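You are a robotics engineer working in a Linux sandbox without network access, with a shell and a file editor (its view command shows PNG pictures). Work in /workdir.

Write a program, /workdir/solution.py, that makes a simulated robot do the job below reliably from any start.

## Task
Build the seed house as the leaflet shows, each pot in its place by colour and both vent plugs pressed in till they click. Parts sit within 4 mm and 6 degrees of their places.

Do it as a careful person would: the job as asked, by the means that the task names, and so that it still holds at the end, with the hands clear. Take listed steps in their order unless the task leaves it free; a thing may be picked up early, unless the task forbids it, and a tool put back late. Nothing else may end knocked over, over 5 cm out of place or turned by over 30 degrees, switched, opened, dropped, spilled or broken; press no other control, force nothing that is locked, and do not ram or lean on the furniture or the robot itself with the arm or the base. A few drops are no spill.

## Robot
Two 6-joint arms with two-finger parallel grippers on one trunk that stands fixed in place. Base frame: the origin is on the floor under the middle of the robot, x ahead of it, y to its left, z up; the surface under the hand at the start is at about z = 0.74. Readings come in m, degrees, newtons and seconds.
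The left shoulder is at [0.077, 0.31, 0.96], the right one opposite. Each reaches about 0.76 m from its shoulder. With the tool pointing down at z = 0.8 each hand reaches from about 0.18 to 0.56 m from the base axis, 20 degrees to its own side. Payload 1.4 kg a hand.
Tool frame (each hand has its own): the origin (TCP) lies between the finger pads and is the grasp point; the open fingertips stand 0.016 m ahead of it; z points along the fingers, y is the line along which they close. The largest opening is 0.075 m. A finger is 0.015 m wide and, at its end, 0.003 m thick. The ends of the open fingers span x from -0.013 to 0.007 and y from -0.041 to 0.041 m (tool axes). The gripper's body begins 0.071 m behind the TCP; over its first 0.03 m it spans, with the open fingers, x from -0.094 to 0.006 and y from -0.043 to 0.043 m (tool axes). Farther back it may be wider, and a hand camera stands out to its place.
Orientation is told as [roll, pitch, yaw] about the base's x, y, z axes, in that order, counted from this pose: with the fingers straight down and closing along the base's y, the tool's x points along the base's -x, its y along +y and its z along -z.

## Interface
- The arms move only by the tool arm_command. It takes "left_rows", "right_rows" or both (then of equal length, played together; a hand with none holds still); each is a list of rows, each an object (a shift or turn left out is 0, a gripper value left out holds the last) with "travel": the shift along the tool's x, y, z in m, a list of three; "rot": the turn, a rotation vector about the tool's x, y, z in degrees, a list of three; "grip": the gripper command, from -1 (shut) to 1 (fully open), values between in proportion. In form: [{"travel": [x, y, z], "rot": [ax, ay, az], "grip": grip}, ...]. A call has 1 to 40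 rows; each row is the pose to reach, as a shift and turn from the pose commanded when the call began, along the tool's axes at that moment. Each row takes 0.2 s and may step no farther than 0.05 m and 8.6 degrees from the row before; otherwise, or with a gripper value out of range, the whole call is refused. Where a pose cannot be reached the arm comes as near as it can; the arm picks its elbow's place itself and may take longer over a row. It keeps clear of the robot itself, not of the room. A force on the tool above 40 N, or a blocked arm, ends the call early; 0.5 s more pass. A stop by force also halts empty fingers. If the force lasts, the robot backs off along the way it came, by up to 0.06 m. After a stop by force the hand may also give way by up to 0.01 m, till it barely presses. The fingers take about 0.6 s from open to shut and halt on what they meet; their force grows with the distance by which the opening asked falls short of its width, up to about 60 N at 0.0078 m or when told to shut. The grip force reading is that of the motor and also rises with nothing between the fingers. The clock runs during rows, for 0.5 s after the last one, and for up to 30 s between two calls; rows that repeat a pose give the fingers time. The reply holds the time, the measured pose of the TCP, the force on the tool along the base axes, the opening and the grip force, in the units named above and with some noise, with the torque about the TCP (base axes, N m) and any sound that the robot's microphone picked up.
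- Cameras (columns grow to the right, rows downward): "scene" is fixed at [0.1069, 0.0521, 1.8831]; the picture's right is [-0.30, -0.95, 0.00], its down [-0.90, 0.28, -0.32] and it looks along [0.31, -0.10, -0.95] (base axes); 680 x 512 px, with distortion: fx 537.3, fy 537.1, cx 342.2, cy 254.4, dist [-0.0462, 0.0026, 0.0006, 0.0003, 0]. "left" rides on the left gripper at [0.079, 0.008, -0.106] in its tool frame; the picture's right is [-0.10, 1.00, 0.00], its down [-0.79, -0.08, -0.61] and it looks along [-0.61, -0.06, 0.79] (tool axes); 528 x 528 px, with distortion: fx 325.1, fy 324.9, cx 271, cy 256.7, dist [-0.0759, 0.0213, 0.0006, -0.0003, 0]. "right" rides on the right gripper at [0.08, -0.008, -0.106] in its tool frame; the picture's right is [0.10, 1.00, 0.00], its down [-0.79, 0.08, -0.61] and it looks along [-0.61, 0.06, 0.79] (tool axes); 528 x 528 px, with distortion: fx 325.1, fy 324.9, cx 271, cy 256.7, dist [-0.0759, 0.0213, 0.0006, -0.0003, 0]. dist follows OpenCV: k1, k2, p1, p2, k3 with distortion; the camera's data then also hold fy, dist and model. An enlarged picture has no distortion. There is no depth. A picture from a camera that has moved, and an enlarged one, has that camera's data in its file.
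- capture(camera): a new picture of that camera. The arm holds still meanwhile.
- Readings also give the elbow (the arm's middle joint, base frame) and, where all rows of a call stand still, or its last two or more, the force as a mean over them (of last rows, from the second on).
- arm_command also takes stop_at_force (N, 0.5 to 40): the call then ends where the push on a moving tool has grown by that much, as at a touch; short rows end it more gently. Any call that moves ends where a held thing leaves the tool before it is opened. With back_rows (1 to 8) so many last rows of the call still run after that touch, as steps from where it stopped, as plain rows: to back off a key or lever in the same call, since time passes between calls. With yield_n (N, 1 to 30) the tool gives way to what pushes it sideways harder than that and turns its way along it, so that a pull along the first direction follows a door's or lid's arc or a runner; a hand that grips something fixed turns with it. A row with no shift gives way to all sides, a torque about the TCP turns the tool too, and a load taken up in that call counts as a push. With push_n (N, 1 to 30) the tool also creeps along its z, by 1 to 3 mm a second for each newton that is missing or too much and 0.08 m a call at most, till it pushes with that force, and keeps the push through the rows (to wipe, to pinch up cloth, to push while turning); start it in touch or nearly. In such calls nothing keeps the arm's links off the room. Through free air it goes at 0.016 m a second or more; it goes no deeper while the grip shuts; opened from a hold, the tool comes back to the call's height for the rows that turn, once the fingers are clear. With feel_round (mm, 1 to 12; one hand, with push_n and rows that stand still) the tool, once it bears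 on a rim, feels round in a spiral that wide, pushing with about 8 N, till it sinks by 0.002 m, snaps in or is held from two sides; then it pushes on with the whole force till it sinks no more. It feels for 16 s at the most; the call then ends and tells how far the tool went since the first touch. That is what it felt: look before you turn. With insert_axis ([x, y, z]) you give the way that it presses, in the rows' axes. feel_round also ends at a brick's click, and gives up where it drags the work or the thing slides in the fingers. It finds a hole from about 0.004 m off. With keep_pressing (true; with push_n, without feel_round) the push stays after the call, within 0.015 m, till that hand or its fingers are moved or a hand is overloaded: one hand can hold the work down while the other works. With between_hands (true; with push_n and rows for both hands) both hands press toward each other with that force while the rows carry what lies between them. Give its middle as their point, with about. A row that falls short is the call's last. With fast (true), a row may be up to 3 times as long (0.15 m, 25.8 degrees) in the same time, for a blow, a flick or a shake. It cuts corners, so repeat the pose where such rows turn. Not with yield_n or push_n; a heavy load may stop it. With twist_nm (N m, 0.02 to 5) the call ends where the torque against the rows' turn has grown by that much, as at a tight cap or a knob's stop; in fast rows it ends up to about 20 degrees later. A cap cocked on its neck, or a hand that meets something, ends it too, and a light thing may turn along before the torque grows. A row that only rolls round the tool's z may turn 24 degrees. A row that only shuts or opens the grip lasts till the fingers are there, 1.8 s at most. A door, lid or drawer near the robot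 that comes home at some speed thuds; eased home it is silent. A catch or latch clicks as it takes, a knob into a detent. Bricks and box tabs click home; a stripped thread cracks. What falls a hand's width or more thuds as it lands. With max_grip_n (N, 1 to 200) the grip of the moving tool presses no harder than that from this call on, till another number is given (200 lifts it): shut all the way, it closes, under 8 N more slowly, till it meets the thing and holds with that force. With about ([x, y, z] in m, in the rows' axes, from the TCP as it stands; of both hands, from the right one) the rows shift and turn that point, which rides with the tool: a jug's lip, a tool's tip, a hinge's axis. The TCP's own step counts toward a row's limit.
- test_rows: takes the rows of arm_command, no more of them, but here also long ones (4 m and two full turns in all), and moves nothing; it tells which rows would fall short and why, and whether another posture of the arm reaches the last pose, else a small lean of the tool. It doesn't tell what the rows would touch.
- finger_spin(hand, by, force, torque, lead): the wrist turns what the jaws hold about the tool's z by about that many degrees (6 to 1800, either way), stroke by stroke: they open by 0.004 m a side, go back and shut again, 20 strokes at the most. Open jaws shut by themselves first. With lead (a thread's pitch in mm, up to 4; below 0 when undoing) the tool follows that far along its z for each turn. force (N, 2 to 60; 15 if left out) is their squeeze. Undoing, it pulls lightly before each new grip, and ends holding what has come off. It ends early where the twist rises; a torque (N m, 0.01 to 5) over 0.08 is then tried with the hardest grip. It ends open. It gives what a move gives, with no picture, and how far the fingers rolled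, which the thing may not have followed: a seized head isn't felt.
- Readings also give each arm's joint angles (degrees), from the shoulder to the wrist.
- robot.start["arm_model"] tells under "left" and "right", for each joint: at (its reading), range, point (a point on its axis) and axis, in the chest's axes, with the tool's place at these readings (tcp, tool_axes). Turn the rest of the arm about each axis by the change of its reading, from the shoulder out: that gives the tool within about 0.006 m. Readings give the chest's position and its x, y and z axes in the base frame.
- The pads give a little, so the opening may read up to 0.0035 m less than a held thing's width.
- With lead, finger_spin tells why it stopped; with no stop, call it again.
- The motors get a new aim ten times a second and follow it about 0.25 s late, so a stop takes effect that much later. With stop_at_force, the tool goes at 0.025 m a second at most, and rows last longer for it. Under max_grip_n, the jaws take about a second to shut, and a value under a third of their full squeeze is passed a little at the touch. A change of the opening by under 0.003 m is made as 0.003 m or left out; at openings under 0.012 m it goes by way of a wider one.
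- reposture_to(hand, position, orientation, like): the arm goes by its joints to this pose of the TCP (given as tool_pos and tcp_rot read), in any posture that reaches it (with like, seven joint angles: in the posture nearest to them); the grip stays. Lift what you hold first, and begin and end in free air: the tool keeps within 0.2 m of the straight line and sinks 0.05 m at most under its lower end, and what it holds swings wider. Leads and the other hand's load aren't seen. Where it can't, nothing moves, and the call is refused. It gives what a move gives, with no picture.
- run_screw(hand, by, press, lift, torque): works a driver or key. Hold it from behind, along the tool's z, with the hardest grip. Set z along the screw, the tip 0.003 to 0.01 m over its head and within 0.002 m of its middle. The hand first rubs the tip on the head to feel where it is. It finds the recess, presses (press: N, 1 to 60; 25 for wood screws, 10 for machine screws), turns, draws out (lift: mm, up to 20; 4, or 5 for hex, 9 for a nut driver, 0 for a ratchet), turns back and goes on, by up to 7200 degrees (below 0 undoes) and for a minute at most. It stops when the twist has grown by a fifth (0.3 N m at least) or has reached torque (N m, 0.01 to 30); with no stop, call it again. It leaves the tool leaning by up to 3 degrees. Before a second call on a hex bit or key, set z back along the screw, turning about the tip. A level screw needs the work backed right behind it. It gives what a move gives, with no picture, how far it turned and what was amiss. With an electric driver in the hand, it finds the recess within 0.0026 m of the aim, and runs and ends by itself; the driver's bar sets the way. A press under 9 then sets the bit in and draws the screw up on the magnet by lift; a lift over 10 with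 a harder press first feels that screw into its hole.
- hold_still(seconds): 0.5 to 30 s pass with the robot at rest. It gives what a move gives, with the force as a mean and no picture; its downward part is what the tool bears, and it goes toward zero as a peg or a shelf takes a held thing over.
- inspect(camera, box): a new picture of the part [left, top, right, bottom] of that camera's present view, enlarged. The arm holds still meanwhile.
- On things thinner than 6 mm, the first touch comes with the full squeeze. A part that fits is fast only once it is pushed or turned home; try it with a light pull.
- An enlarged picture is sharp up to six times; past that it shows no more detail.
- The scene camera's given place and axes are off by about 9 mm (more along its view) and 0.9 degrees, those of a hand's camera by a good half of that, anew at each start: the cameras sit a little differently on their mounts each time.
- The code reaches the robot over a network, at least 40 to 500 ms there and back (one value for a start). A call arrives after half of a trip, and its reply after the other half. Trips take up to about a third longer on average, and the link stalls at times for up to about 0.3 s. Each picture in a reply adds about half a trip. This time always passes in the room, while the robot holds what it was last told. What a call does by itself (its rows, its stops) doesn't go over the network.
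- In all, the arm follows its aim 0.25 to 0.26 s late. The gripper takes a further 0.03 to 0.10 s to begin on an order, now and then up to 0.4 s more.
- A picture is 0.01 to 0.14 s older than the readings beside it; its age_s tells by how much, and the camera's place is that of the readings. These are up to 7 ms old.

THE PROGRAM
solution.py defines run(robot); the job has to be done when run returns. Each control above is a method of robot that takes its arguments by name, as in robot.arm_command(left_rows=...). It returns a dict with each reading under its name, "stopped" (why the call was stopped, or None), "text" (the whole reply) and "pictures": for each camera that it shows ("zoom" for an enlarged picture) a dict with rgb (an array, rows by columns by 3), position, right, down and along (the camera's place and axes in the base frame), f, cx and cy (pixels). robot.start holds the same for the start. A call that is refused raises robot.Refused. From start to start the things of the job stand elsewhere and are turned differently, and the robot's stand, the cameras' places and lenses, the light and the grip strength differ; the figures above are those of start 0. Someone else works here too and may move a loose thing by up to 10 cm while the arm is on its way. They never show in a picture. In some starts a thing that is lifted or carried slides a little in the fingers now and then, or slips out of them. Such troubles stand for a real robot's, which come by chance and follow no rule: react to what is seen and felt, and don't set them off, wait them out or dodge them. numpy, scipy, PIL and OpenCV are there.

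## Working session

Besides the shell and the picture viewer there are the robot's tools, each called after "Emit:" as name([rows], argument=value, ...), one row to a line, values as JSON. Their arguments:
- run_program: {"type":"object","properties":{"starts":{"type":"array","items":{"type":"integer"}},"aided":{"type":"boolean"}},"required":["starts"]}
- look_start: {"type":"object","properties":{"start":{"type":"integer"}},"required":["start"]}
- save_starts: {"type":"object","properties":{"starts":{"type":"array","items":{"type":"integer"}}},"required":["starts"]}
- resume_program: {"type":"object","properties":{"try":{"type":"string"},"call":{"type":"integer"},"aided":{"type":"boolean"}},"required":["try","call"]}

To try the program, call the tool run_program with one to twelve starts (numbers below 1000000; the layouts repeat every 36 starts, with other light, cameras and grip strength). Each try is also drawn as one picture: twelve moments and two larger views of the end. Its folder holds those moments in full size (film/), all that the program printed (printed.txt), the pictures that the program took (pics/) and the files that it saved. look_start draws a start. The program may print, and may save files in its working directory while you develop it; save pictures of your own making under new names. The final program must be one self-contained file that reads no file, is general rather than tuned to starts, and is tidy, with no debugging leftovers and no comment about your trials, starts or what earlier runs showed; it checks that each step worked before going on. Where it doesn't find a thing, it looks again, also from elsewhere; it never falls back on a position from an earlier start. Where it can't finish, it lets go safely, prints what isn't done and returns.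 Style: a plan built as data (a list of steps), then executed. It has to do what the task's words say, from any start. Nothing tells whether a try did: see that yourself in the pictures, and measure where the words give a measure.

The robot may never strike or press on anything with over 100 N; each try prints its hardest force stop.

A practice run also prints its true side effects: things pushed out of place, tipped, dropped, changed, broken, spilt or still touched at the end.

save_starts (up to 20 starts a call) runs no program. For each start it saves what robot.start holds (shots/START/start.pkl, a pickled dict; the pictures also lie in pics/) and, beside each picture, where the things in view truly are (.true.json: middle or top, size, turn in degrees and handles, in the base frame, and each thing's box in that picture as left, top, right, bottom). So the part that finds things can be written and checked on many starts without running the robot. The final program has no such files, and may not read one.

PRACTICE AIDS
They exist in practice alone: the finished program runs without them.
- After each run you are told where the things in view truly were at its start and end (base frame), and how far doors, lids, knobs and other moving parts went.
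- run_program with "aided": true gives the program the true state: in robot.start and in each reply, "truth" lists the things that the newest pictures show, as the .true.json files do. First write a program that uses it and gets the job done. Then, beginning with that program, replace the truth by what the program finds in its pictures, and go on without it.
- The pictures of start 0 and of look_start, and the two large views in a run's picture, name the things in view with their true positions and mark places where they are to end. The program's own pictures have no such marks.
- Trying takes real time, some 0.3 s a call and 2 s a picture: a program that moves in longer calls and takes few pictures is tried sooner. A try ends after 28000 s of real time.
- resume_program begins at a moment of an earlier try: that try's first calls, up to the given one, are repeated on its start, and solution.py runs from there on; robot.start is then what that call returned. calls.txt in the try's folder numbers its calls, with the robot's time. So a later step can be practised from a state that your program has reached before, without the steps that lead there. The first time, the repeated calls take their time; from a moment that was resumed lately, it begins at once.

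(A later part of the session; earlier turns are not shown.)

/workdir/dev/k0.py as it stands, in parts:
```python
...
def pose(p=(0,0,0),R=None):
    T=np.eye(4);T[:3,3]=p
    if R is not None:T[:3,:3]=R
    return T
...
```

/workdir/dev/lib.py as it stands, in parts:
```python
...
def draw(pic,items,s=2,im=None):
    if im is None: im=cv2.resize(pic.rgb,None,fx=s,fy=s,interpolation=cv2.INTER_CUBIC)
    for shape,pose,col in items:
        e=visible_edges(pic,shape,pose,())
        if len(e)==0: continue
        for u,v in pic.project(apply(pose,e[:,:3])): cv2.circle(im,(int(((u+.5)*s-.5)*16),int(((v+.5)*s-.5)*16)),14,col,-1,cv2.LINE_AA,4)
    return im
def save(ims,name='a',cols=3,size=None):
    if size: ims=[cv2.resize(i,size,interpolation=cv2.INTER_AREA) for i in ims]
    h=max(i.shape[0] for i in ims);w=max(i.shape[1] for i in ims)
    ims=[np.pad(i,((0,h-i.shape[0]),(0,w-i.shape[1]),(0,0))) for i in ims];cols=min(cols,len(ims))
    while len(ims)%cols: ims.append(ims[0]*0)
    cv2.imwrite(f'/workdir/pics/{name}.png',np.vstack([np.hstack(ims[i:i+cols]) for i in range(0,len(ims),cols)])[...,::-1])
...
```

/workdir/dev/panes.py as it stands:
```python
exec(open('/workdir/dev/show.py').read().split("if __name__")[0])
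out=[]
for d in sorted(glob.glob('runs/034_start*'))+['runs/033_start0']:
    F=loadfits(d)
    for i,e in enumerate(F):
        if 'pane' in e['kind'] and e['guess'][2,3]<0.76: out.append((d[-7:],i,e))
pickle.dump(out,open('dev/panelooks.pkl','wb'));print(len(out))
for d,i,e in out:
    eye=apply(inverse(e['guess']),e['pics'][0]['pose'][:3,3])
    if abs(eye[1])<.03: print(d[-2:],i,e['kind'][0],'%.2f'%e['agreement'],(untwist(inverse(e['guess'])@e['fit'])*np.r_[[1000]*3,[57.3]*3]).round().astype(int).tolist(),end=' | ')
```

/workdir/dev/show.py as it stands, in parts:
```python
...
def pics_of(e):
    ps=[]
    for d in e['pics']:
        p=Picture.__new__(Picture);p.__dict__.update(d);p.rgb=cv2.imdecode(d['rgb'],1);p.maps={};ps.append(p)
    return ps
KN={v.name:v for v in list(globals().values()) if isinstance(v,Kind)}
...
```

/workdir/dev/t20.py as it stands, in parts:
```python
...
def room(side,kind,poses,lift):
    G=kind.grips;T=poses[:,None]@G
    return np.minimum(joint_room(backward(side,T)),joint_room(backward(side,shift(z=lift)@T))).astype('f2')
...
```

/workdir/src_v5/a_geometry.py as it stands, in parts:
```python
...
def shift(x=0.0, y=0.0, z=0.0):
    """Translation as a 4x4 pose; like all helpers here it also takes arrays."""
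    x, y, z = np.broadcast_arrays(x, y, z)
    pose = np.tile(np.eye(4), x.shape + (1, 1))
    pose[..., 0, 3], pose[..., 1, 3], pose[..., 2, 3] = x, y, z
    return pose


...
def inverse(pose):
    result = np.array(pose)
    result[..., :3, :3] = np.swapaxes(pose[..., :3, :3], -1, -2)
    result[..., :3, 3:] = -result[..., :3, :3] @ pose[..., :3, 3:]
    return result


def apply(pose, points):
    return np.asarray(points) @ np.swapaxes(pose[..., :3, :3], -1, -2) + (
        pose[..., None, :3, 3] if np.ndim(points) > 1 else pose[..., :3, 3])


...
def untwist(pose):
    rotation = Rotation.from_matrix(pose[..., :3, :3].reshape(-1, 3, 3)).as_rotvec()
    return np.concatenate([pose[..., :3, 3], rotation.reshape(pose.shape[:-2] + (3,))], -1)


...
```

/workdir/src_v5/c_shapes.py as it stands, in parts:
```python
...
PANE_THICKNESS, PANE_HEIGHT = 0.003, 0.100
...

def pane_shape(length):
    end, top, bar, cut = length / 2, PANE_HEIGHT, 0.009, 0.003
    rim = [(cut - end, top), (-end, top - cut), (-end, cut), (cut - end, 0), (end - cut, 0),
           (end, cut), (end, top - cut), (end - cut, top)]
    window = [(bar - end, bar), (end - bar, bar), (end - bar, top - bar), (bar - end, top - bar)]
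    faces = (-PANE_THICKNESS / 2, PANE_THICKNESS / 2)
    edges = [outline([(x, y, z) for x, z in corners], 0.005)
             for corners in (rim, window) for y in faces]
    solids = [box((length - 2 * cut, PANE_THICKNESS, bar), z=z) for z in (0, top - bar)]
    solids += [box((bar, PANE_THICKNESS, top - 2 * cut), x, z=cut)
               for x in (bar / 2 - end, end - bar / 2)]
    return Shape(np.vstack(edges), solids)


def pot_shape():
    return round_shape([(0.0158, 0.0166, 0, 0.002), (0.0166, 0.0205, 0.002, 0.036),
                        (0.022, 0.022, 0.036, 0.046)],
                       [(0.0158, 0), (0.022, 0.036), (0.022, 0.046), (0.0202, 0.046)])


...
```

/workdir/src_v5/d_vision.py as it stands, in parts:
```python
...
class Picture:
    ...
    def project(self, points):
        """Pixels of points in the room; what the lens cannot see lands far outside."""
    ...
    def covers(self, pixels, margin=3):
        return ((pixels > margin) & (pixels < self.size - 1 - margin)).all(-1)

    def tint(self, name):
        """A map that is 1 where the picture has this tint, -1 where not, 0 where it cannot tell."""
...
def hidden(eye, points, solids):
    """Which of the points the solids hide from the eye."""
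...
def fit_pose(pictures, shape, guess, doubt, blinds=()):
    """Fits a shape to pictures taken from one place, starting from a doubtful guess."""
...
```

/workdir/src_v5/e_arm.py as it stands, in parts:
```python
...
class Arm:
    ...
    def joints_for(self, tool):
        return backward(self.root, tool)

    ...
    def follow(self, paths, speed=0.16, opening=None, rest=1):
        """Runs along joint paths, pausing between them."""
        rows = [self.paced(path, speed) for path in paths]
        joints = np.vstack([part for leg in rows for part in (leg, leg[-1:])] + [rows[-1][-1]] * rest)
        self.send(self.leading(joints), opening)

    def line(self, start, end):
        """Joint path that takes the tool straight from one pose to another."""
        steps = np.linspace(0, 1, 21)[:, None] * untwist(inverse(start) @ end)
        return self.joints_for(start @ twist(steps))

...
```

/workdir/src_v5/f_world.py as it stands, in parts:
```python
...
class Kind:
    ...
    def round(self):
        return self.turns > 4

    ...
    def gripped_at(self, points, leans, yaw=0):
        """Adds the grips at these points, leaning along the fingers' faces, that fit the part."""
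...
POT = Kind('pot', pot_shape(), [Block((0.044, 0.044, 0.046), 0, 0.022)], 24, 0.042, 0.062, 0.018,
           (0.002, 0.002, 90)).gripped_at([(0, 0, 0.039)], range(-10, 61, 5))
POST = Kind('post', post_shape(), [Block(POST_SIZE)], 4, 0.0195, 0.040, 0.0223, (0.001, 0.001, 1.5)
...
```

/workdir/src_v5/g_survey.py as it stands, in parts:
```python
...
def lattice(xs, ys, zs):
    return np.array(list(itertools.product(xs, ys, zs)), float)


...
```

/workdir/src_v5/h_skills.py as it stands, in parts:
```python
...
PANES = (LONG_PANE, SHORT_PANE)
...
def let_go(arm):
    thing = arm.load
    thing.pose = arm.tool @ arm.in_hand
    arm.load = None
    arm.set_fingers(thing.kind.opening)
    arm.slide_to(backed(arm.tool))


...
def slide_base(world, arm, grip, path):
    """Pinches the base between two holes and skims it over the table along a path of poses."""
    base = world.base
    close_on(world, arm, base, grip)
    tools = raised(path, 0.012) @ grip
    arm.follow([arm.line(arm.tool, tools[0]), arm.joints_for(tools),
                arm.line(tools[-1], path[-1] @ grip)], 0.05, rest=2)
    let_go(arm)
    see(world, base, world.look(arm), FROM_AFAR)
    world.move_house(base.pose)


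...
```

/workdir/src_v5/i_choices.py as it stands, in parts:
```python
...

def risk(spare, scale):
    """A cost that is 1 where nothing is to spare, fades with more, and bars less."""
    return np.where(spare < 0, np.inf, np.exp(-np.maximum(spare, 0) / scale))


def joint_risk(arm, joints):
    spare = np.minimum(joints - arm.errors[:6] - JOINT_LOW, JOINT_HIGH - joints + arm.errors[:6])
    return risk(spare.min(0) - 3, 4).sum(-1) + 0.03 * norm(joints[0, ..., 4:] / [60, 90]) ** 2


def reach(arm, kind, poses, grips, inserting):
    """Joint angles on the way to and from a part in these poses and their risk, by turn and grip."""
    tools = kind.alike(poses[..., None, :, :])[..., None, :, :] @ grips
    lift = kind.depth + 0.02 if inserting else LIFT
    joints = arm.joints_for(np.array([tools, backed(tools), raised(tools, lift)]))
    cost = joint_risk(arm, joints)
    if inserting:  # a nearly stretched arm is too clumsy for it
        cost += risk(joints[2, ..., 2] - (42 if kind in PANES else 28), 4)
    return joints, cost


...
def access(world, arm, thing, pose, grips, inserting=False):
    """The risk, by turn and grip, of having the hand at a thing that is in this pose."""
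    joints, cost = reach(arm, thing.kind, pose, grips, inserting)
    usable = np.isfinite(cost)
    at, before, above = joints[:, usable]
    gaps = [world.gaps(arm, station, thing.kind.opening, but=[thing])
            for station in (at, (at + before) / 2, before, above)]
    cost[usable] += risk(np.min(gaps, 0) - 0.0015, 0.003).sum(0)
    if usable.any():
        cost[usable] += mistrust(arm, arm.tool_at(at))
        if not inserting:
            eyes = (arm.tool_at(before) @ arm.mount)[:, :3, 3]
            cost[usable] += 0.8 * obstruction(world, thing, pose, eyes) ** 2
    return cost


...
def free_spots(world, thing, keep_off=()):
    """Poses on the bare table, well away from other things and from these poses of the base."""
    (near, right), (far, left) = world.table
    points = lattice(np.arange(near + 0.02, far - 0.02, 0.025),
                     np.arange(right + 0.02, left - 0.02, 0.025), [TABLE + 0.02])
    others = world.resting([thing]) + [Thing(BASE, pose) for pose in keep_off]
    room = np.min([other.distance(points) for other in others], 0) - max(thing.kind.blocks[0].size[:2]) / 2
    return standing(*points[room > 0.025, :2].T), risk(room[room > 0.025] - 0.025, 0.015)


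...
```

```bash
cd /workdir && grep "SLIDE\|slid\|STATE\|STEP" runs/034_start51/trace.txt | head -24; grep -h "SLIDE" runs/034_*/trace.txt;  grep "TAKE.*pane" runs/034_start51/trace.txt
```

```text
   0 STEP learn how the cameras sit cpu 0
   4 STEP find the base cpu 1
   7 STATE s7
   7 STEP learn the arms' errors cpu 1
  34 STATE s34
  34 STEP find the parts cpu 9
  54 STATE s54
  54 STEP find the base's front cpu 17
  57 STATE s57
  57 STEP set the base within reach cpu 18
  57 SLIDE left [0.53 0.06] -4.0 [0.41 0.02] 0.0 lean 15.0
  57 STATE s57
  66   slid [16.4  5.2  0.   0.   0.   0.8]
  66 SLIDE left [0.43 0.03] 1.0 [0.41 0.02] -0.0 lean 5.0
  66 STATE s66
  74   slid [15.3  6.7  0.   0.  -0.   0.9]
  74 SLIDE left [0.43 0.03] 1.0 [0.41 0.02] -0.0 lean 5.0
  74 STATE s74
  82   slid [14.1  8.   0.   0.  -0.   1. ]
  82 STATE s82
  82 STEP set the back row of pots cpu 30
  82 STATE s82
  98 STATE s98
 115 STATE s115
  70 SLIDE left [0.46 0.05] -90.0 [0.34 0.06] -90.0 lean 10.0
  68 SLIDE left [0.41 0.09] -89.0 [ 0.31 -0.02] -90.0 lean 0.0
  68 SLIDE left [0.5 0.1] -88.0 [0.37 0.1 ] -90.0 lean 5.0
  57 SLIDE left [0.53 0.06] -4.0 [0.41 0.02] 0.0 lean 15.0
  66 SLIDE left [0.43 0.03] 1.0 [0.41 0.02] -0.0 lean 5.0
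  74 SLIDE left [0.43 0.03] 1.0 [0.41 0.02] -0.0 lean 5.0
  70 SLIDE left [0.44 0.16] 9.0 [0.32 0.14] -0.0 lean 0.0
  54 SLIDE left [0.46 0.09] -2.0 [0.37 0.06] 20.0 lean 5.0
  55 SLIDE left [0.46 0.09] -175.0 [0.38 0.06] -160.0 lean 5.0
  68 SLIDE left [0.5  0.15] 92.0 [0.38 0.16] 100.0 lean 0.0
  80 SLIDE right [ 0.55 -0.06] -92.0 [ 0.34 -0.08] -80.0 lean 30.0
  57 SLIDE left [0.39 0.01] -1.0 [0.35 0.02] 10.0 lean 5.0
 375 TAKE long pane right cost 0.29 lean 45 [ 0.47 -0.23] -> [0.42 0.1  0.77]
 400 TAKE long pane right cost 0.06 lean 20 [ 0.46 -0.2 ] -> [ 0.43 -0.05  0.77]
 427 TAKE short pane right cost 0.05 lean 15 [ 0.45 -0.17] -> [0.32 0.03 0.77]
 482 TAKE short pane left cost inf lean 25 [ 0.44 -0.13] -> [0.53 0.03 0.77]
 484 TAKE short pane left cost inf lean 25 [ 0.44 -0.13] -> [0.53 0.03 0.77]
 486 TAKE short pane left cost inf lean 25 [ 0.44 -0.13] -> [0.53 0.03 0.77]
 488 TAKE short pane left cost inf lean 25 [ 0.44 -0.13] -> [0.53 0.03 0.77]
 490 TAKE short pane left cost inf lean 25 [ 0.44 -0.13] -> [0.53 0.03 0.77]
 492 TAKE short pane left cost inf lean 25 [ 0.44 -0.13] -> [0.53 0.03 0.77]
 494 TAKE short pane left cost inf lean 25 [ 0.44 -0.13] -> [0.53 0.03 0.77]
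 496 TAKE short pane left cost inf lean 25 [ 0.44 -0.13] -> [0.53 0.03 0.77]
```

```bash
cd /workdir && sed -n '/SLIDE/,/back row/p' runs/034_start51/trace.txt | grep -v STATE | cut -c1-200; grep -h "slid " runs/034_*/trace.txt; sed -n '58,84p' runs/034_start51/calls.txt | cut -c1-160
```

```text
  57 SLIDE left [0.53 0.06] -4.0 [0.41 0.02] 0.0 lean 15.0
  60       fit base 0.96 156 [-0.2 -0.6 -0.2 -0.3 -0.1  0.1] #46
  62   closed 0.0285 off [ 1.6  0.  -1.7  0.3 -0.6 -0.3]
  63   let go [7.2, -1.0, 3.5] [-1.2  0.9  1.1  0.6 -0.6 -0. ]
  66       fit base 0.94 163 [ 0.7  1.3  0.9 -0.7  2.4 -0.6] #47
  66   slid [16.4  5.2  0.   0.   0.   0.8]
  66 SLIDE left [0.43 0.03] 1.0 [0.41 0.02] -0.0 lean 5.0
  68       fit base 0.97 150 [-1.2  0.3  0.2 -0.6  0.2 -0.1] #48
  70   closed 0.0288 off [ 3.5  0.   1.3  0.1 -0.6 -0.1]
  71   let go [6.9, 0.2, 2.4] [-1.5  0.7  1.   0.2  0.1 -0.6]
  74       fit base 0.96 161 [ 0.7  0.4  0.1 -0.6  1.6 -0.1] #49
  74   slid [15.3  6.7  0.   0.  -0.   0.9]
  74 SLIDE left [0.43 0.03] 1.0 [0.41 0.02] -0.0 lean 5.0
  76       fit base 0.99 151 [-0.6  0.4  0.2 -0.6  0.2 -0.1] #50
  78   closed 0.0288 off [ 3.5  0.   1.2  0.3 -0.8 -0.4]
  79   let go [7.3, 0.2, 2.9] [-1.5  0.9  0.6  0.3 -0.1 -0.4]
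  82       fit base 0.94 160 [ 0.4  0.6  0.5 -0.9  1.8  0.1] #51
  82   slid [14.1  8.   0.   0.  -0.   1. ]
  82 STEP set the back row of pots cpu 30
  78   slid [1.5 1.9 0.  0.  0.  0. ]
  76   slid [0.6 3.7 0.  0.  0.  2. ]
  76   slid [ 4.7  8.   0.   0.  -0.  -0. ]
  66   slid [16.4  5.2  0.   0.   0.   0.8]
  74   slid [15.3  6.7  0.   0.  -0.   0.9]
  82   slid [14.1  8.   0.   0.  -0.   1. ]
  78   slid [ 5.5 -0.9  0.   0.   0.   1.1]
  63   slid [ 5.8  4.1  0.  -0.  -0.   1. ]
  64   slid [-10.5   1.6   0.    0.   -0.   -2.4]
  76   slid [-6.6 -2.4  0.   0.   0.  -0.8]
  89   slid [ 1.6 -0.   0.   0.   0.  -0.5]
  65   slid [ 8.4 -2.8  0.  -0.  -0.  -1.4]
58 168.1 s arm_command
59 173.5 s arm_command
60 173.9 s capture
61 177.5 s arm_command
62 178.9 s arm_command
63 185.0 s arm_command
64 186.4 s arm_command
65 188.8 s arm_command
66 189.1 s capture
67 194.8 s arm_command
68 195.2 s capture
69 198.7 s arm_command
70 200.2 s arm_command
71 203.8 s arm_command
72 205.3 s arm_command
73 207.7 s arm_command
74 208.1 s capture
75 213.4 s arm_command
76 213.8 s capture
77 217.3 s arm_command
78 218.8 s arm_command
79 222.4 s arm_command
80 223.9 s arm_command
81 226.4 s arm_command
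82 226.7 s capture
83 231.4 s arm_command
84 231.8 s capture
```

```bash
cd /workdir && python3 - <<'E'
import re
def sub(f,a,b,n=1):
    s=open(f).read();assert s.count(a)>=1,(f,a);open(f,'w').write(s.replace(a,b) if n==0 else s.replace(a,b,n))
sub('src/h_skills.py','''    arm.follow([arm.line(arm.tool, tools[0]), arm.joints_for(tools),
                arm.line(tools[-1], path[-1] @ grip)], 0.05, rest=2)
    let_go(arm)
''','''    arm.follow([arm.line(arm.tool, tools[0]), arm.joints_for(tools)], 0.05, rest=2)
    trailing = shift(*np.clip((tools[-1] - arm.tool)[:2, 3], -0.02, 0.02))
    arm.follow([arm.line(tools[-1], trailing @ tools[-1]),
                arm.line(trailing @ tools[-1], trailing @ path[-1] @ grip)], 0.05, rest=2)
    let_go(arm)
''')
sub('src/i_choices.py','''def risk(spare, scale):
    """A cost that is 1 where nothing is to spare, fades with more, and bars less."""
    return np.where(spare < 0, np.inf, np.exp(-np.maximum(spare, 0) / scale))
''','''def risk(spare, scale, slack):
    """A cost that is 1 with nothing to spare, fades with more, soars within the slack, then bars."""
    cost = np.exp(-np.maximum(spare, 0) / scale) - 6 * np.minimum(spare, 0) / slack
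    return np.where(spare < -slack, np.inf, cost)
''')
sub('src/i_choices.py','risk(spare.min(0) - 3, 4)','risk(spare.min(0) - 3, 4, 1.5)')
sub('src/i_choices.py',"(42 if kind in PANES else 28), 4)","(42 if kind in PANES else 28), 4, 8)")
sub('src/i_choices.py',"risk(np.min(gaps, 0) - 0.0015, 0.003)","risk(np.min(gaps, 0) - 0.0015, 0.003, 0.003)")
sub('src/i_choices.py',"risk(room[room > 0.025] - 0.025, 0.015)","np.exp((0.025 - room[room > 0.025]) / 0.015)")
sub('src/f_world.py',"gripped_at([(0, 0, 0.039)]","gripped_at([(0, 0, 0.042)]")
E
python3 dev/panes.py; cat dev/lib.py
```

```text
82
37 157 l 0.88 [-1, 1, 0, 0, 0, 0] | 37 200 l 0.82 [-1, 1, 0, -1, 0, 0] | 37 235 s 0.83 [-2, 1, 0, 0, 0, 0] | 37 254 s 0.85 [0, 0, 2, 0, 0, 0] | 43 181 l 0.76 [1, 0, 0, 0, 0, 0] | 43 196 l 0.30 [0, -12, 0, 0, 0, -4] | 43 198 l 0.40 [0, -13, 0, 0, 0, -3] | 43 200 l 0.26 [9, -9, 1, 0, 0, -4] | 43 202 l 0.23 [-4, -9, 0, 0, 0, -3] | 43 203 l 0.87 [-2, -1, 0, -1, 0, 0] | 43 204 l 0.35 [1, -11, 0, 0, 0, -4] | 43 206 l 0.37 [5, -9, 0, 0, 0, -5] | 43 207 l 0.67 [1, -3, 0, 0, 0, 0] | 43 208 l 0.33 [-3, -10, 0, 0, 0, -3] | 43 209 l 0.74 [1, -1, 0, 0, 0, 0] | 43 210 l 0.52 [-2, -7, 0, 0, 0, -6] | 43 211 l 0.66 [1, 3, 0, 0, 0, 2] | 43 242 s 0.56 [2, -8, 0, 0, 0, -4] | 43 243 s 0.76 [1, 1, 0, 0, 0, -1] | 43 306 s 0.32 [0, -10, 0, 0, 0, -4] | 43 308 s 0.66 [5, -14, 0, 0, 0, -5] | 43 309 s 0.41 [-1, -15, 0, 0, 0, -4] | 43 311 s 0.38 [1, -16, 0, 0, 0, -4] | 43 313 s 0.34 [-2, -15, 0, 0, 0, -4] | 43 314 s 0.98 [2, 0, 0, 0, 0, 0] | 43 315 s 0.33 [-2, -14, 0, 0, 0, -3] | 43 317 s 0.55 [2, 5, -1, 1, 0, 1] | 45 170 l 0.76 [1, 2, 0, 0, 0, 0] | 45 185 l 0.76 [1, 2, 0, -1, 0, 0] | 45 200 s 0.76 [0, 1, 0, -1, 0, 0] | 45 215 s 0.74 [0, 2, 0, 0, 0, 0] | 47 278 l 0.83 [-2, 0, 0, -1, 0, 0] | 47 345 l 0.81 [1, 2, 2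, 0, 0, 0] | 47 360 s 0.87 [1, 1, 2, 0, 0, 0] | 47 395 s 0.88 [0, 2, 2, 0, 0, 0] | 51 188 l 0.93 [-3, 0, 0, 0, 0, 0] | 51 203 l 0.82 [-3, -1, 0, 0, 0, 0] | 51 218 s 0.79 [-1, 1, 0, 0, 0, 0] | 55 171 l 0.74 [0, -2, 0, 0, 0, 0] | 55 186 l 0.80 [-3, -3, 1, 0, 0, 0] | 55 257 s 0.80 [-3, -3, 0, 0, 0, 0] | 55 276 s 0.84 [-4, -3, 1, -1, 0, 0] | 56 168 l 0.80 [-1, 2, 0, 0, 0, 0] | 56 187 l 0.72 [7, 0, 0, 0, 0, 1] | 56 188 l 0.77 [1, 0, 0, 0, 0, 0] | 56 207 s 0.85 [-1, 0, 1, 0, 0, 1] | 56 222 s 0.76 [0, -3, 0, 0, 0, 1] | 58 180 l 0.84 [-1, 1, 0, -1, 0, 0] | 58 195 l 0.83 [0, 1, 0, 0, 0, 0] | 58 210 s 0.80 [2, 1, 0, 0, 0, 0] | 58 225 s 0.83 [0, 2, 0, 0, 0, 0] | 60 169 l 0.81 [1, -2, 1, 0, 0, 0] | 60 184 l 0.82 [4, 0, 1, 0, 0, 0] | 60 199 s 0.86 [1, 1, 0, 0, 0, 0] | 60 214 s 0.86 [1, 1, 0, 0, 0, -1] | 63 165 l 0.56 [2, -3, 0, 0, 0, 1] | 63 184 l 0.82 [7, -4, 0, 0, 0, 0] | 63 185 l 0.80 [1, 1, 0, 0, 0, 0] | 63 200 s 0.88 [2, -2, 0, 0, 0, 0] | 63 215 s 0.88 [2, -1, 0, 0, 0, 0] | 65 190 l 0.84 [-1, -1, 0, 0, 0, 0] | 65 209 l 0.76 [8, 0, 0, 0, 0, 0] | 65 210 l 0.68 [4, 0, 0, 0, 0, 0] | 65 237 s 0.85 [2, 0, 2, 0, 0, 0] | 65 252 s 0.83 [0, 0, 0, 0, 0, 0] | 67 265 l 0.79 [0, 0, 0, 0, 0, 0] | 67 280 l 0.81 [1, 0, 0, 0, 0, 0] | 67 299 s 0.84 [0, 0, 1, 0, 0, 0] | 67 314 s 0.86 [-2, -1, 0, 0, 0, 0] | t0 157 l 0.53 [-1, -3, 0, 0, 0, 1] | t0 172 l 0.70 [0, -1, 0, 0, 0, 0] | t0 187 s 0.81 [-3, -2, 1, 0, 0, 0] | t0 202 s 0.71 [7, 0, 0, 0, 0, 0] | t0 203 s 0.56 [5, 0, 0, 0, 0, 0] | import glob,pickle,time,json,sys,os
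for _f in sorted(glob.glob('/workdir/src/[a-y]_*.py')): exec(compile(open(_f).read(),_f,'exec'))
np.set_printoptions(precision=3,suppress=True,linewidth=170)
def draw(pic,items,s=2,im=None):
    if im is None: im=cv2.resize(pic.rgb,None,fx=s,fy=s,interpolation=cv2.INTER_CUBIC)
    for shape,pose,col in items:
        e=visible_edges(pic,shape,pose,())
        if len(e)==0: continue
        for u,v in pic.project(apply(pose,e[:,:3])): cv2.circle(im,(int(((u+.5)*s-.5)*16),int(((v+.5)*s-.5)*16)),14,col,-1,cv2.LINE_AA,4)
    return im
def save(ims,name='a',cols=3,size=None):
    if size: ims=[cv2.resize(i,size,interpolation=cv2.INTER_AREA) for i in ims]
    h=max(i.shape[0] for i in ims);w=max(i.shape[1] for i in ims)
    ims=[np.pad(i,((0,h-i.shape[0]),(0,w-i.shape[1]),(0,0))) for i in ims];cols=min(cols,len(ims))
    while len(ims)%cols: ims.append(ims[0]*0)
    cv2.imwrite(f'/workdir/pics/{name}.png',np.vstack([np.hstack(ims[i:i+cols]) for i in range(0,len(ims),cols)])[...,::-1])
def loadlog(path):
    L=pickle.load(open(path+'/log.pkl','rb'))
    for e in L:
        if 'pic' in e:
            p=Picture.__new__(Picture);p.__dict__.update(e['pic']);e['pic']=p
    return L
```

```bash
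cd /workdir && python3 dev/show.py runs/034_start43 196 196r 203 306 306r 314
```

```text
(no output)
```

View /workdir/pics/a.png

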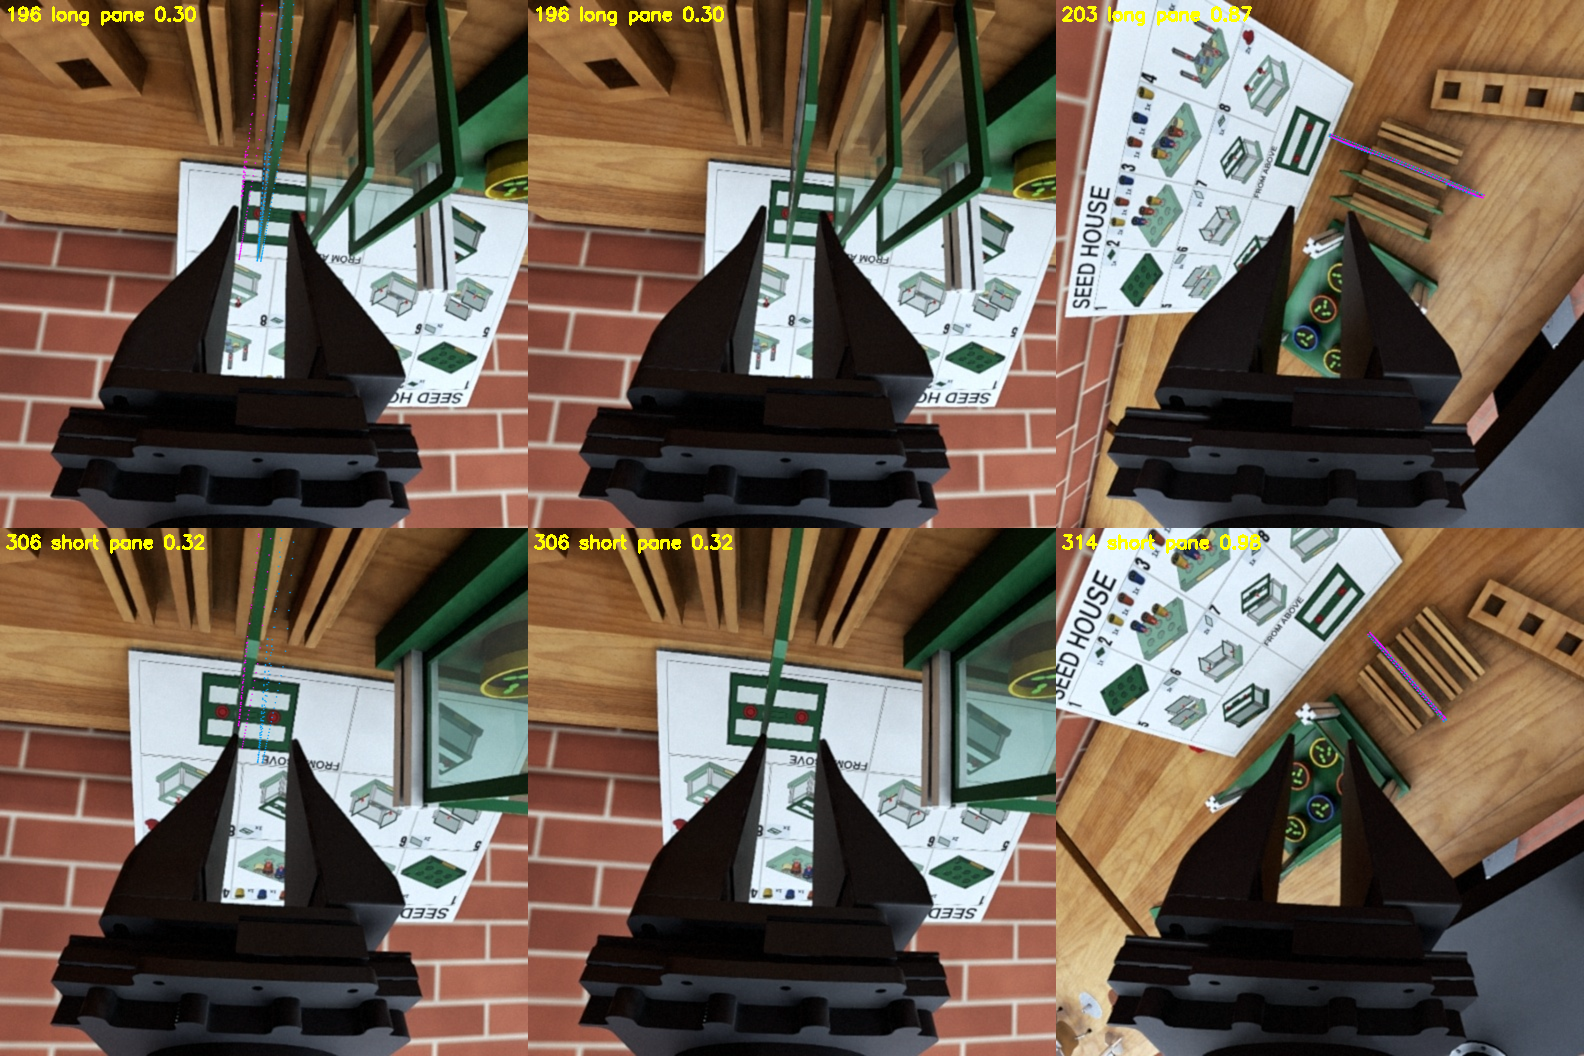

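```bash
cd /workdir && cat > dev/t42.py <<'E'
exec(open('/workdir/dev/show.py').read().split("if __name__")[0])
D=pickle.load(open('dev/panelooks.pkl','rb'))
def mmv(T): return (untwist(T)*np.r_[[1000]*3,[57.3]*3]).round().astype(int)[[0,1,5]].tolist()
def green(p,kind,pose,bl):
    end=kind.blocks[0].size[0]/2
    pts=apply(pose,lattice(np.linspace(.006-end,end-.006,24),[0],[PANE_HEIGHT+.0002]))
    px=p.project(pts);ok=p.covers(px)&~hidden(p.pose[:3,3],pts,p.blinds+bl)
    c,r=np.round(px[ok]).astype(int).T
    return (p.tint('green')[r,c]>0).mean() if ok.any() else -1
for d,i,e in D:
    if d[-2:] not in('43','63','t0','65'): continue
    ps=pics_of(e);k=KN[e['kind']];row=[]
    for s in (0.05,0.25,1):
        f=fit_pose(ps,k.shape,e['guess'],e['doubt']*s,e['blinds'])
        row.append('%.2f g%.1f %-13s'%(f.agreement,green(ps[0],k,f.pose,e['blinds']),mmv(inverse(e['guess'])@f.pose)))
    print(d[-2:],i,*row)
E
python3 dev/t42.py
```

```text
43 181 0.75 g1.0 [0, 0, 0]     0.75 g1.0 [0, 0, 0]     0.77 g1.0 [1, 0, 0]    
43 196 0.80 g0.9 [0, -1, 0]    0.82 g0.9 [0, -1, 0]    0.33 g0.2 [-1, -12, -4]
43 197 0.82 g1.0 [3, -2, 0]    0.79 g1.0 [3, -1, 0]    0.80 g1.0 [3, -1, 0]   
43 198 0.79 g0.8 [-1, 1, -1]   0.87 g0.9 [-3, 1, -1]   0.41 g0.5 [0, -13, -3] 
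43 199 0.75 g1.0 [-5, 1, 0]    0.75 g1.0 [-5, 1, 0]    0.74 g1.0 [-5, 0, 0]   
43 200 0.82 g0.9 [0, 0, 0]     0.83 g0.9 [1, 0, 0]     0.31 g0.4 [7, -10, -5] 
43 201 0.79 g1.0 [3, -2, 0]    0.78 g1.0 [3, -2, 0]    0.80 g1.0 [3, -2, 0]   
43 202 0.57 g0.5 [0, 0, 1]     0.60 g0.5 [0, 0, 1]     0.38 g0.3 [2, -10, -3] 
43 203 0.80 g1.0 [0, 0, 0]     0.83 g1.0 [0, -1, 0]    0.75 g1.0 [0, 0, 0]    
43 204 0.88 g0.9 [-1, 3, 0]    0.87 g0.9 [-1, 3, 0]    0.38 g0.5 [-2, -11, -4]
43 205 0.61 g1.0 [1, 3, 0]     0.56 g1.0 [1, 3, 0]     0.66 g1.0 [1, 4, 0]    
43 206 0.80 g0.9 [0, 0, 0]     0.62 g0.6 [1, -2, 1]    0.28 g0.3 [4, -12, -4] 
43 207 0.66 g1.0 [0, -3, 0]    0.65 g1.0 [0, -3, 0]    0.68 g1.0 [0, -3, 0]   
43 208 0.50 g0.5 [0, 1, 1]     0.50 g0.5 [2, 1, 1]     0.36 g0.4 [-2, -10, -3]
43 209 0.68 g1.0 [1, -1, 0]    0.70 g1.0 [1, -1, 0]    0.70 g1.0 [1, -1, 0]   
43 210 0.80 g0.9 [-1, 3, 0]    0.78 g0.9 [-2, 3, 0]    0.49 g0.5 [0, -8, -7]  
43 211 0.64 g0.6 [0, 3, 2]     0.65 g0.6 [0, 3, 2]     0.66 g0.6 [1, 3, 2]    
43 242 0.31 g0.6 [0, -5, 0]    0.55 g0.9 [1, -8, -4]   0.59 g0.8 [3, -8, -4]  
43 243 0.74 g1.0 [0, 0, -1]    0.74 g1.0 [1, 1, -1]    0.77 g1.0 [1, 1, -1]   
43 306 0.19 g0.4 [0, -5, 0]    0.49 g0.8 [0, -10, -3]  0.47 g0.9 [-2, -10, -4]
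43 307 0.40 g0.0 [0, -2, -1]   0.39 g0.9 [3, -11, -3]  0.57 g1.0 [8, -15, -5] 
43 308 0.51 g0.0 [5, 1, 0]     0.50 g0.1 [5, -6, -1]   0.63 g1.0 [5, -14, -5] 
43 309 0.45 g0.8 [0, 0, 0]     0.53 g0.8 [-2, 1, 0]    0.40 g0.7 [-1, -15, -4]
43 310 0.74 g1.0 [1, -1, 0]    0.74 g1.0 [1, 0, 0]     0.75 g1.0 [1, 0, 0]    
43 311 0.35 g0.8 [0, 1, 1]     0.37 g0.8 [0, 1, 1]     0.38 g0.8 [1, -16, -4] 
43 312 0.67 g1.0 [-5, 1, 1]    0.69 g1.0 [-5, 1, 1]    0.76 g1.0 [-5, -1, 0]  
43 313 0.55 g0.9 [0, 1, 0]     0.58 g0.9 [0, 2, 0]     0.34 g0.8 [0, -15, -4] 
43 314 0.95 g1.0 [3, 0, 0]     0.91 g1.0 [1, 0, 0]     0.97 g1.0 [3, 0, 0]    
43 315 0.47 g0.7 [0, 1, 1]     0.54 g0.7 [-1, 1, 1]    0.35 g0.6 [1, -14, -3] 
43 316 0.68 g1.0 [-1, -2, 0]   0.70 g1.0 [-1, -2, 0]   0.71 g1.0 [-1, -2, 0]  
43 317 0.36 g0.8 [0, 3, 1]     0.33 g0.8 [0, 3, 1]     0.31 g0.7 [1, -14, -3] 
63 165 0.86 g0.9 [2, -1, 0]    0.86 g0.9 [2, -1, 0]    0.86 g0.9 [2, -1, 0]   
63 184 0.68 g1.0 [0, -3, 0]    0.80 g1.0 [1, -4, 0]    0.79 g1.0 [7, -4, 0]   
63 185 0.81 g1.0 [0, 1, 0]     0.80 g1.0 [0, 1, 0]     0.80 g0.9 [4, 1, 0]    
63 200 0.85 g1.0 [2, -1, 0]    0.87 g1.0 [2, -2, 0]    0.87 g1.0 [2, -2, 0]   
63 215 0.88 g1.0 [2, -1, 0]    0.89 g1.0 [2, -1, 0]    0.88 g1.0 [2, -1, 0]   
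65 190 0.81 g1.0 [0, -1, 0]    0.82 g1.0 [-1, -1, 0]   0.82 g1.0 [-1, -1, 0]  
65 209 0.80 g1.0 [-1, 0, 0]    0.70 g1.0 [3, 0, 0]     0.73 g0.9 [8, 1, 0]    
65 210 0.73 g1.0 [0, 0, 0]     0.74 g1.0 [0, 0, 0]     0.70 g0.9 [6, 0, 0]    
65 237 0.76 g1.0 [1, 0, 0]     0.85 g1.0 [2, 0, 0]     0.85 g1.0 [2, 0, 0]    
65 252 0.81 g1.0 [0, 0, 0]     0.80 g1.0 [0, 0, 0]     0.82 g1.0 [0, 0, 0]    
t0 157 0.72 g1.0 [0, -1, 0]    0.50 g0.5 [0, -3, 1]    0.52 g0.4 [-1, -3, 1]  
t0 172 0.69 g0.9 [0, -1, 0]    0.68 g0.9 [0, -1, 0]    0.69 g0.9 [0, -1, 0]   
t0 187 0.77 g1.0 [-1, -1, 0]   0.79 g1.0 [-2, -1, 0]   0.80 g1.0 [-3, -2, 0]  
t0 202 0.81 g1.0 [-2, 0, 0]    0.79 g1.0 [-2, 0, 0]    0.69 g0.9 [7, 0, 0]    
t0 203 0.70 g0.9 [-1, 0, 0]    0.62 g0.9 [3, 0, 1]     0.58 g0.9 [6, 0, 0]    
```

```bash
cd /workdir && cat > dev/t43.py <<'E'
exec(open('/workdir/dev/show.py').read().split("if __name__")[0])
D=pickle.load(open('dev/panelooks.pkl','rb'));ims=[]
for d,i,e in D:
    if d[-2:]=='43' and i in (202,208,309,311,313,317):
        ps=pics_of(e);k=KN[e['kind']];p=ps[0]
        f=fit_pose(ps,k.shape,e['guess'],e['doubt']*.1,e['blinds']);p.blinds=p.blinds+e['blinds']
        a=draw(p,[(k.shape,f.pose,(255,0,255))],3)[:840,630:990];b=draw(p,[],3)[:840,630:990]
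        cv2.putText(a,f"{i} {f.agreement:.2f}",(5,20),0,.6,(255,255,0),2);ims+=[a,b]
save(ims,'a',6,(270,630))
E
python3 dev/t43.py
```

```text
(no output)
```

View /workdir/pics/a.png

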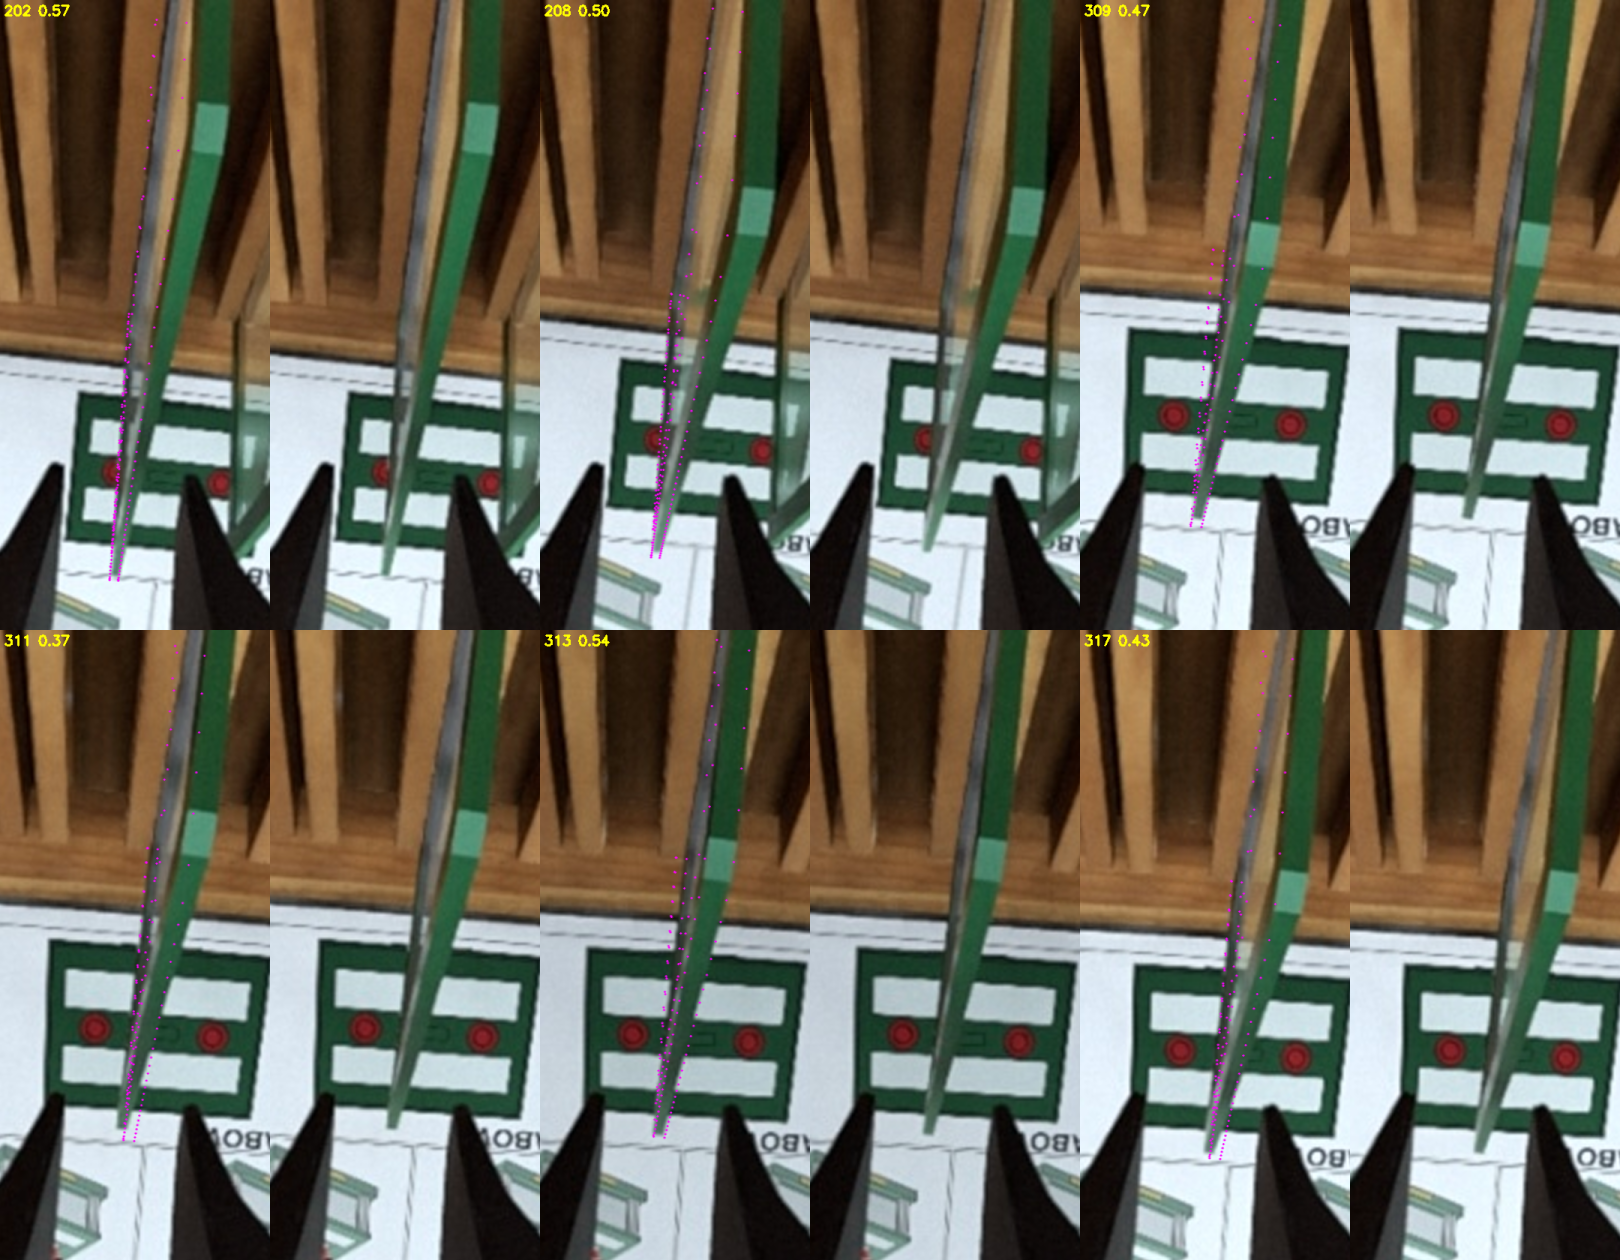

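```bash
cd /workdir && cat > dev/t44.py <<'E'
exec(open('/workdir/dev/show.py').read().split("if __name__")[0])
D=pickle.load(open('dev/panelooks.pkl','rb'))
def mmv(T): return (untwist(T)*np.r_[[1000]*3,[57.3]*3]).round().astype(int)[[0,1,5]].tolist()
src=open('src/c_shapes.py').read();a=src.index('def pane_shape');b=src.index('def pot_shape');exec(src[a:b].replace('0.005)','0.0012)'))
SH={'long pane':pane_shape(.198),'short pane':pane_shape(.138)}
_ve=visible_edges
def visible_edges(picture,shape,pose,blinds,margin=3):
    edges=_ve(picture,shape,pose,blinds,margin)
    if not len(edges): return edges
    px=picture.project(apply(pose,edges[:,:3]))
    return edges[np.unique(np.round(px/CELLPX)@[1,4096],return_index=True)[1]]
CELLPX=4
tot=[]
for d,i,e in D:
    ps=pics_of(e);sh=SH[e['kind']];row=[];ag=[]
    for s in (0.15,1):
        f=fit_pose(ps,sh,e['guess'],e['doubt']*s,e['blinds']);ag.append(f.agreement)
        row.append('%.2f %-13s'%(f.agreement,mmv(inverse(e['guess'])@f.pose)))
    tot.append([e['agreement']]+ag)
    if d[-2:]=='43' or min(ag)<.68: print(d[-2:],i,'%.2f |'%e['agreement'],*row)
print(np.mean(tot,0))
E
python3 dev/t44.py
```

```text
43 181 0.76 | 0.90 [0, 0, 0]     0.87 [0, 0, 0]    
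43 196 0.30 | 0.80 [0, -1, 0]    0.81 [0, -1, 0]   
43 197 0.81 | 0.86 [3, -1, 0]    0.89 [3, -1, 0]   
43 198 0.40 | 0.62 [0, -1, 1]    0.62 [-1, -1, 1]  
43 199 0.74 | 0.77 [-4, 1, 0]    0.78 [-5, 1, 0]   
43 200 0.26 | 0.55 [0, -1, 0]    0.52 [4, 0, 0]    
43 201 0.70 | 0.84 [2, -2, 0]    0.80 [2, -2, 0]   
43 202 0.23 | 0.47 [-1, 1, 1]    0.59 [2, 0, 1]    
43 203 0.87 | 0.79 [1, 0, 0]     0.90 [1, -1, 0]   
43 204 0.35 | 0.92 [-1, 3, 0]    0.60 [-1, 1, 1]   
43 205 0.67 | 0.68 [1, 3, 0]     0.75 [0, 2, 0]    
43 206 0.37 | 0.86 [0, -1, 0]    0.47 [12, -1, 1]  
43 207 0.67 | 0.60 [1, -2, 0]    0.55 [1, -3, 0]   
43 208 0.33 | 0.55 [2, 1, 1]     0.60 [5, 1, 1]    
43 209 0.74 | 0.59 [0, 2, 0]     0.66 [1, 2, -2]   
43 210 0.52 | 0.82 [-1, 3, 0]    0.55 [-1, -7, -6] 
43 211 0.66 | 0.67 [1, 3, 2]     0.68 [2, 3, 2]    
43 242 0.56 | 0.97 [-1, -7, -5]  0.96 [-2, -7, -5] 
43 243 0.76 | 0.88 [0, 1, -1]    0.90 [2, 1, -1]   
43 306 0.32 | 0.24 [0, -9, -3]   0.47 [-8, -9, -5] 
43 307 0.58 | 0.35 [1, -3, -3]   0.65 [6, -15, -5] 
43 308 0.66 | 0.35 [-1, -3, -2]  0.71 [5, -15, -5] 
43 309 0.41 | 0.37 [0, 3, 1]     0.88 [-4, 5, 0]   
43 310 0.78 | 0.79 [1, -1, 0]    0.80 [1, -1, 0]   
43 311 0.38 | 0.40 [1, 1, 1]     0.47 [2, 2, 1]    
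43 312 0.76 | 0.82 [-5, -1, -1]  0.83 [-5, -1, -1] 
43 313 0.34 | 0.62 [-2, 1, 0]    0.87 [0, 4, 0]    
43 314 0.98 | 0.89 [0, -1, 0]    0.88 [0, 0, 0]    
43 315 0.33 | 0.43 [1, 2, 2]     0.47 [4, 3, 2]    
43 316 0.67 | 0.59 [2, 1, 0]     0.56 [2, 1, 0]    
43 317 0.55 | 0.35 [0, 3, 2]     0.52 [9, 5, 1]    
56 207 0.85 | 0.61 [1, 2, -1]    0.61 [2, 1, -1]   
63 165 0.56 | 0.90 [2, -1, 0]    0.57 [2, -3, 1]   
63 200 0.88 | 0.94 [2, -2, 0]    0.65 [-1, -3, 1]  
65 210 0.68 | 0.80 [0, 0, 0]     0.56 [1, -2, 1]   
t0 157 0.53 | 0.53 [0, -3, 1]    0.56 [1, -3, 1]   
t0 187 0.81 | 0.83 [-2, -1, 0]   0.54 [1, -3, 1]   
t0 203 0.56 | 0.73 [0, 0, 0]     0.57 [3, 0, 0]    
[0.707 0.78  0.777]
```

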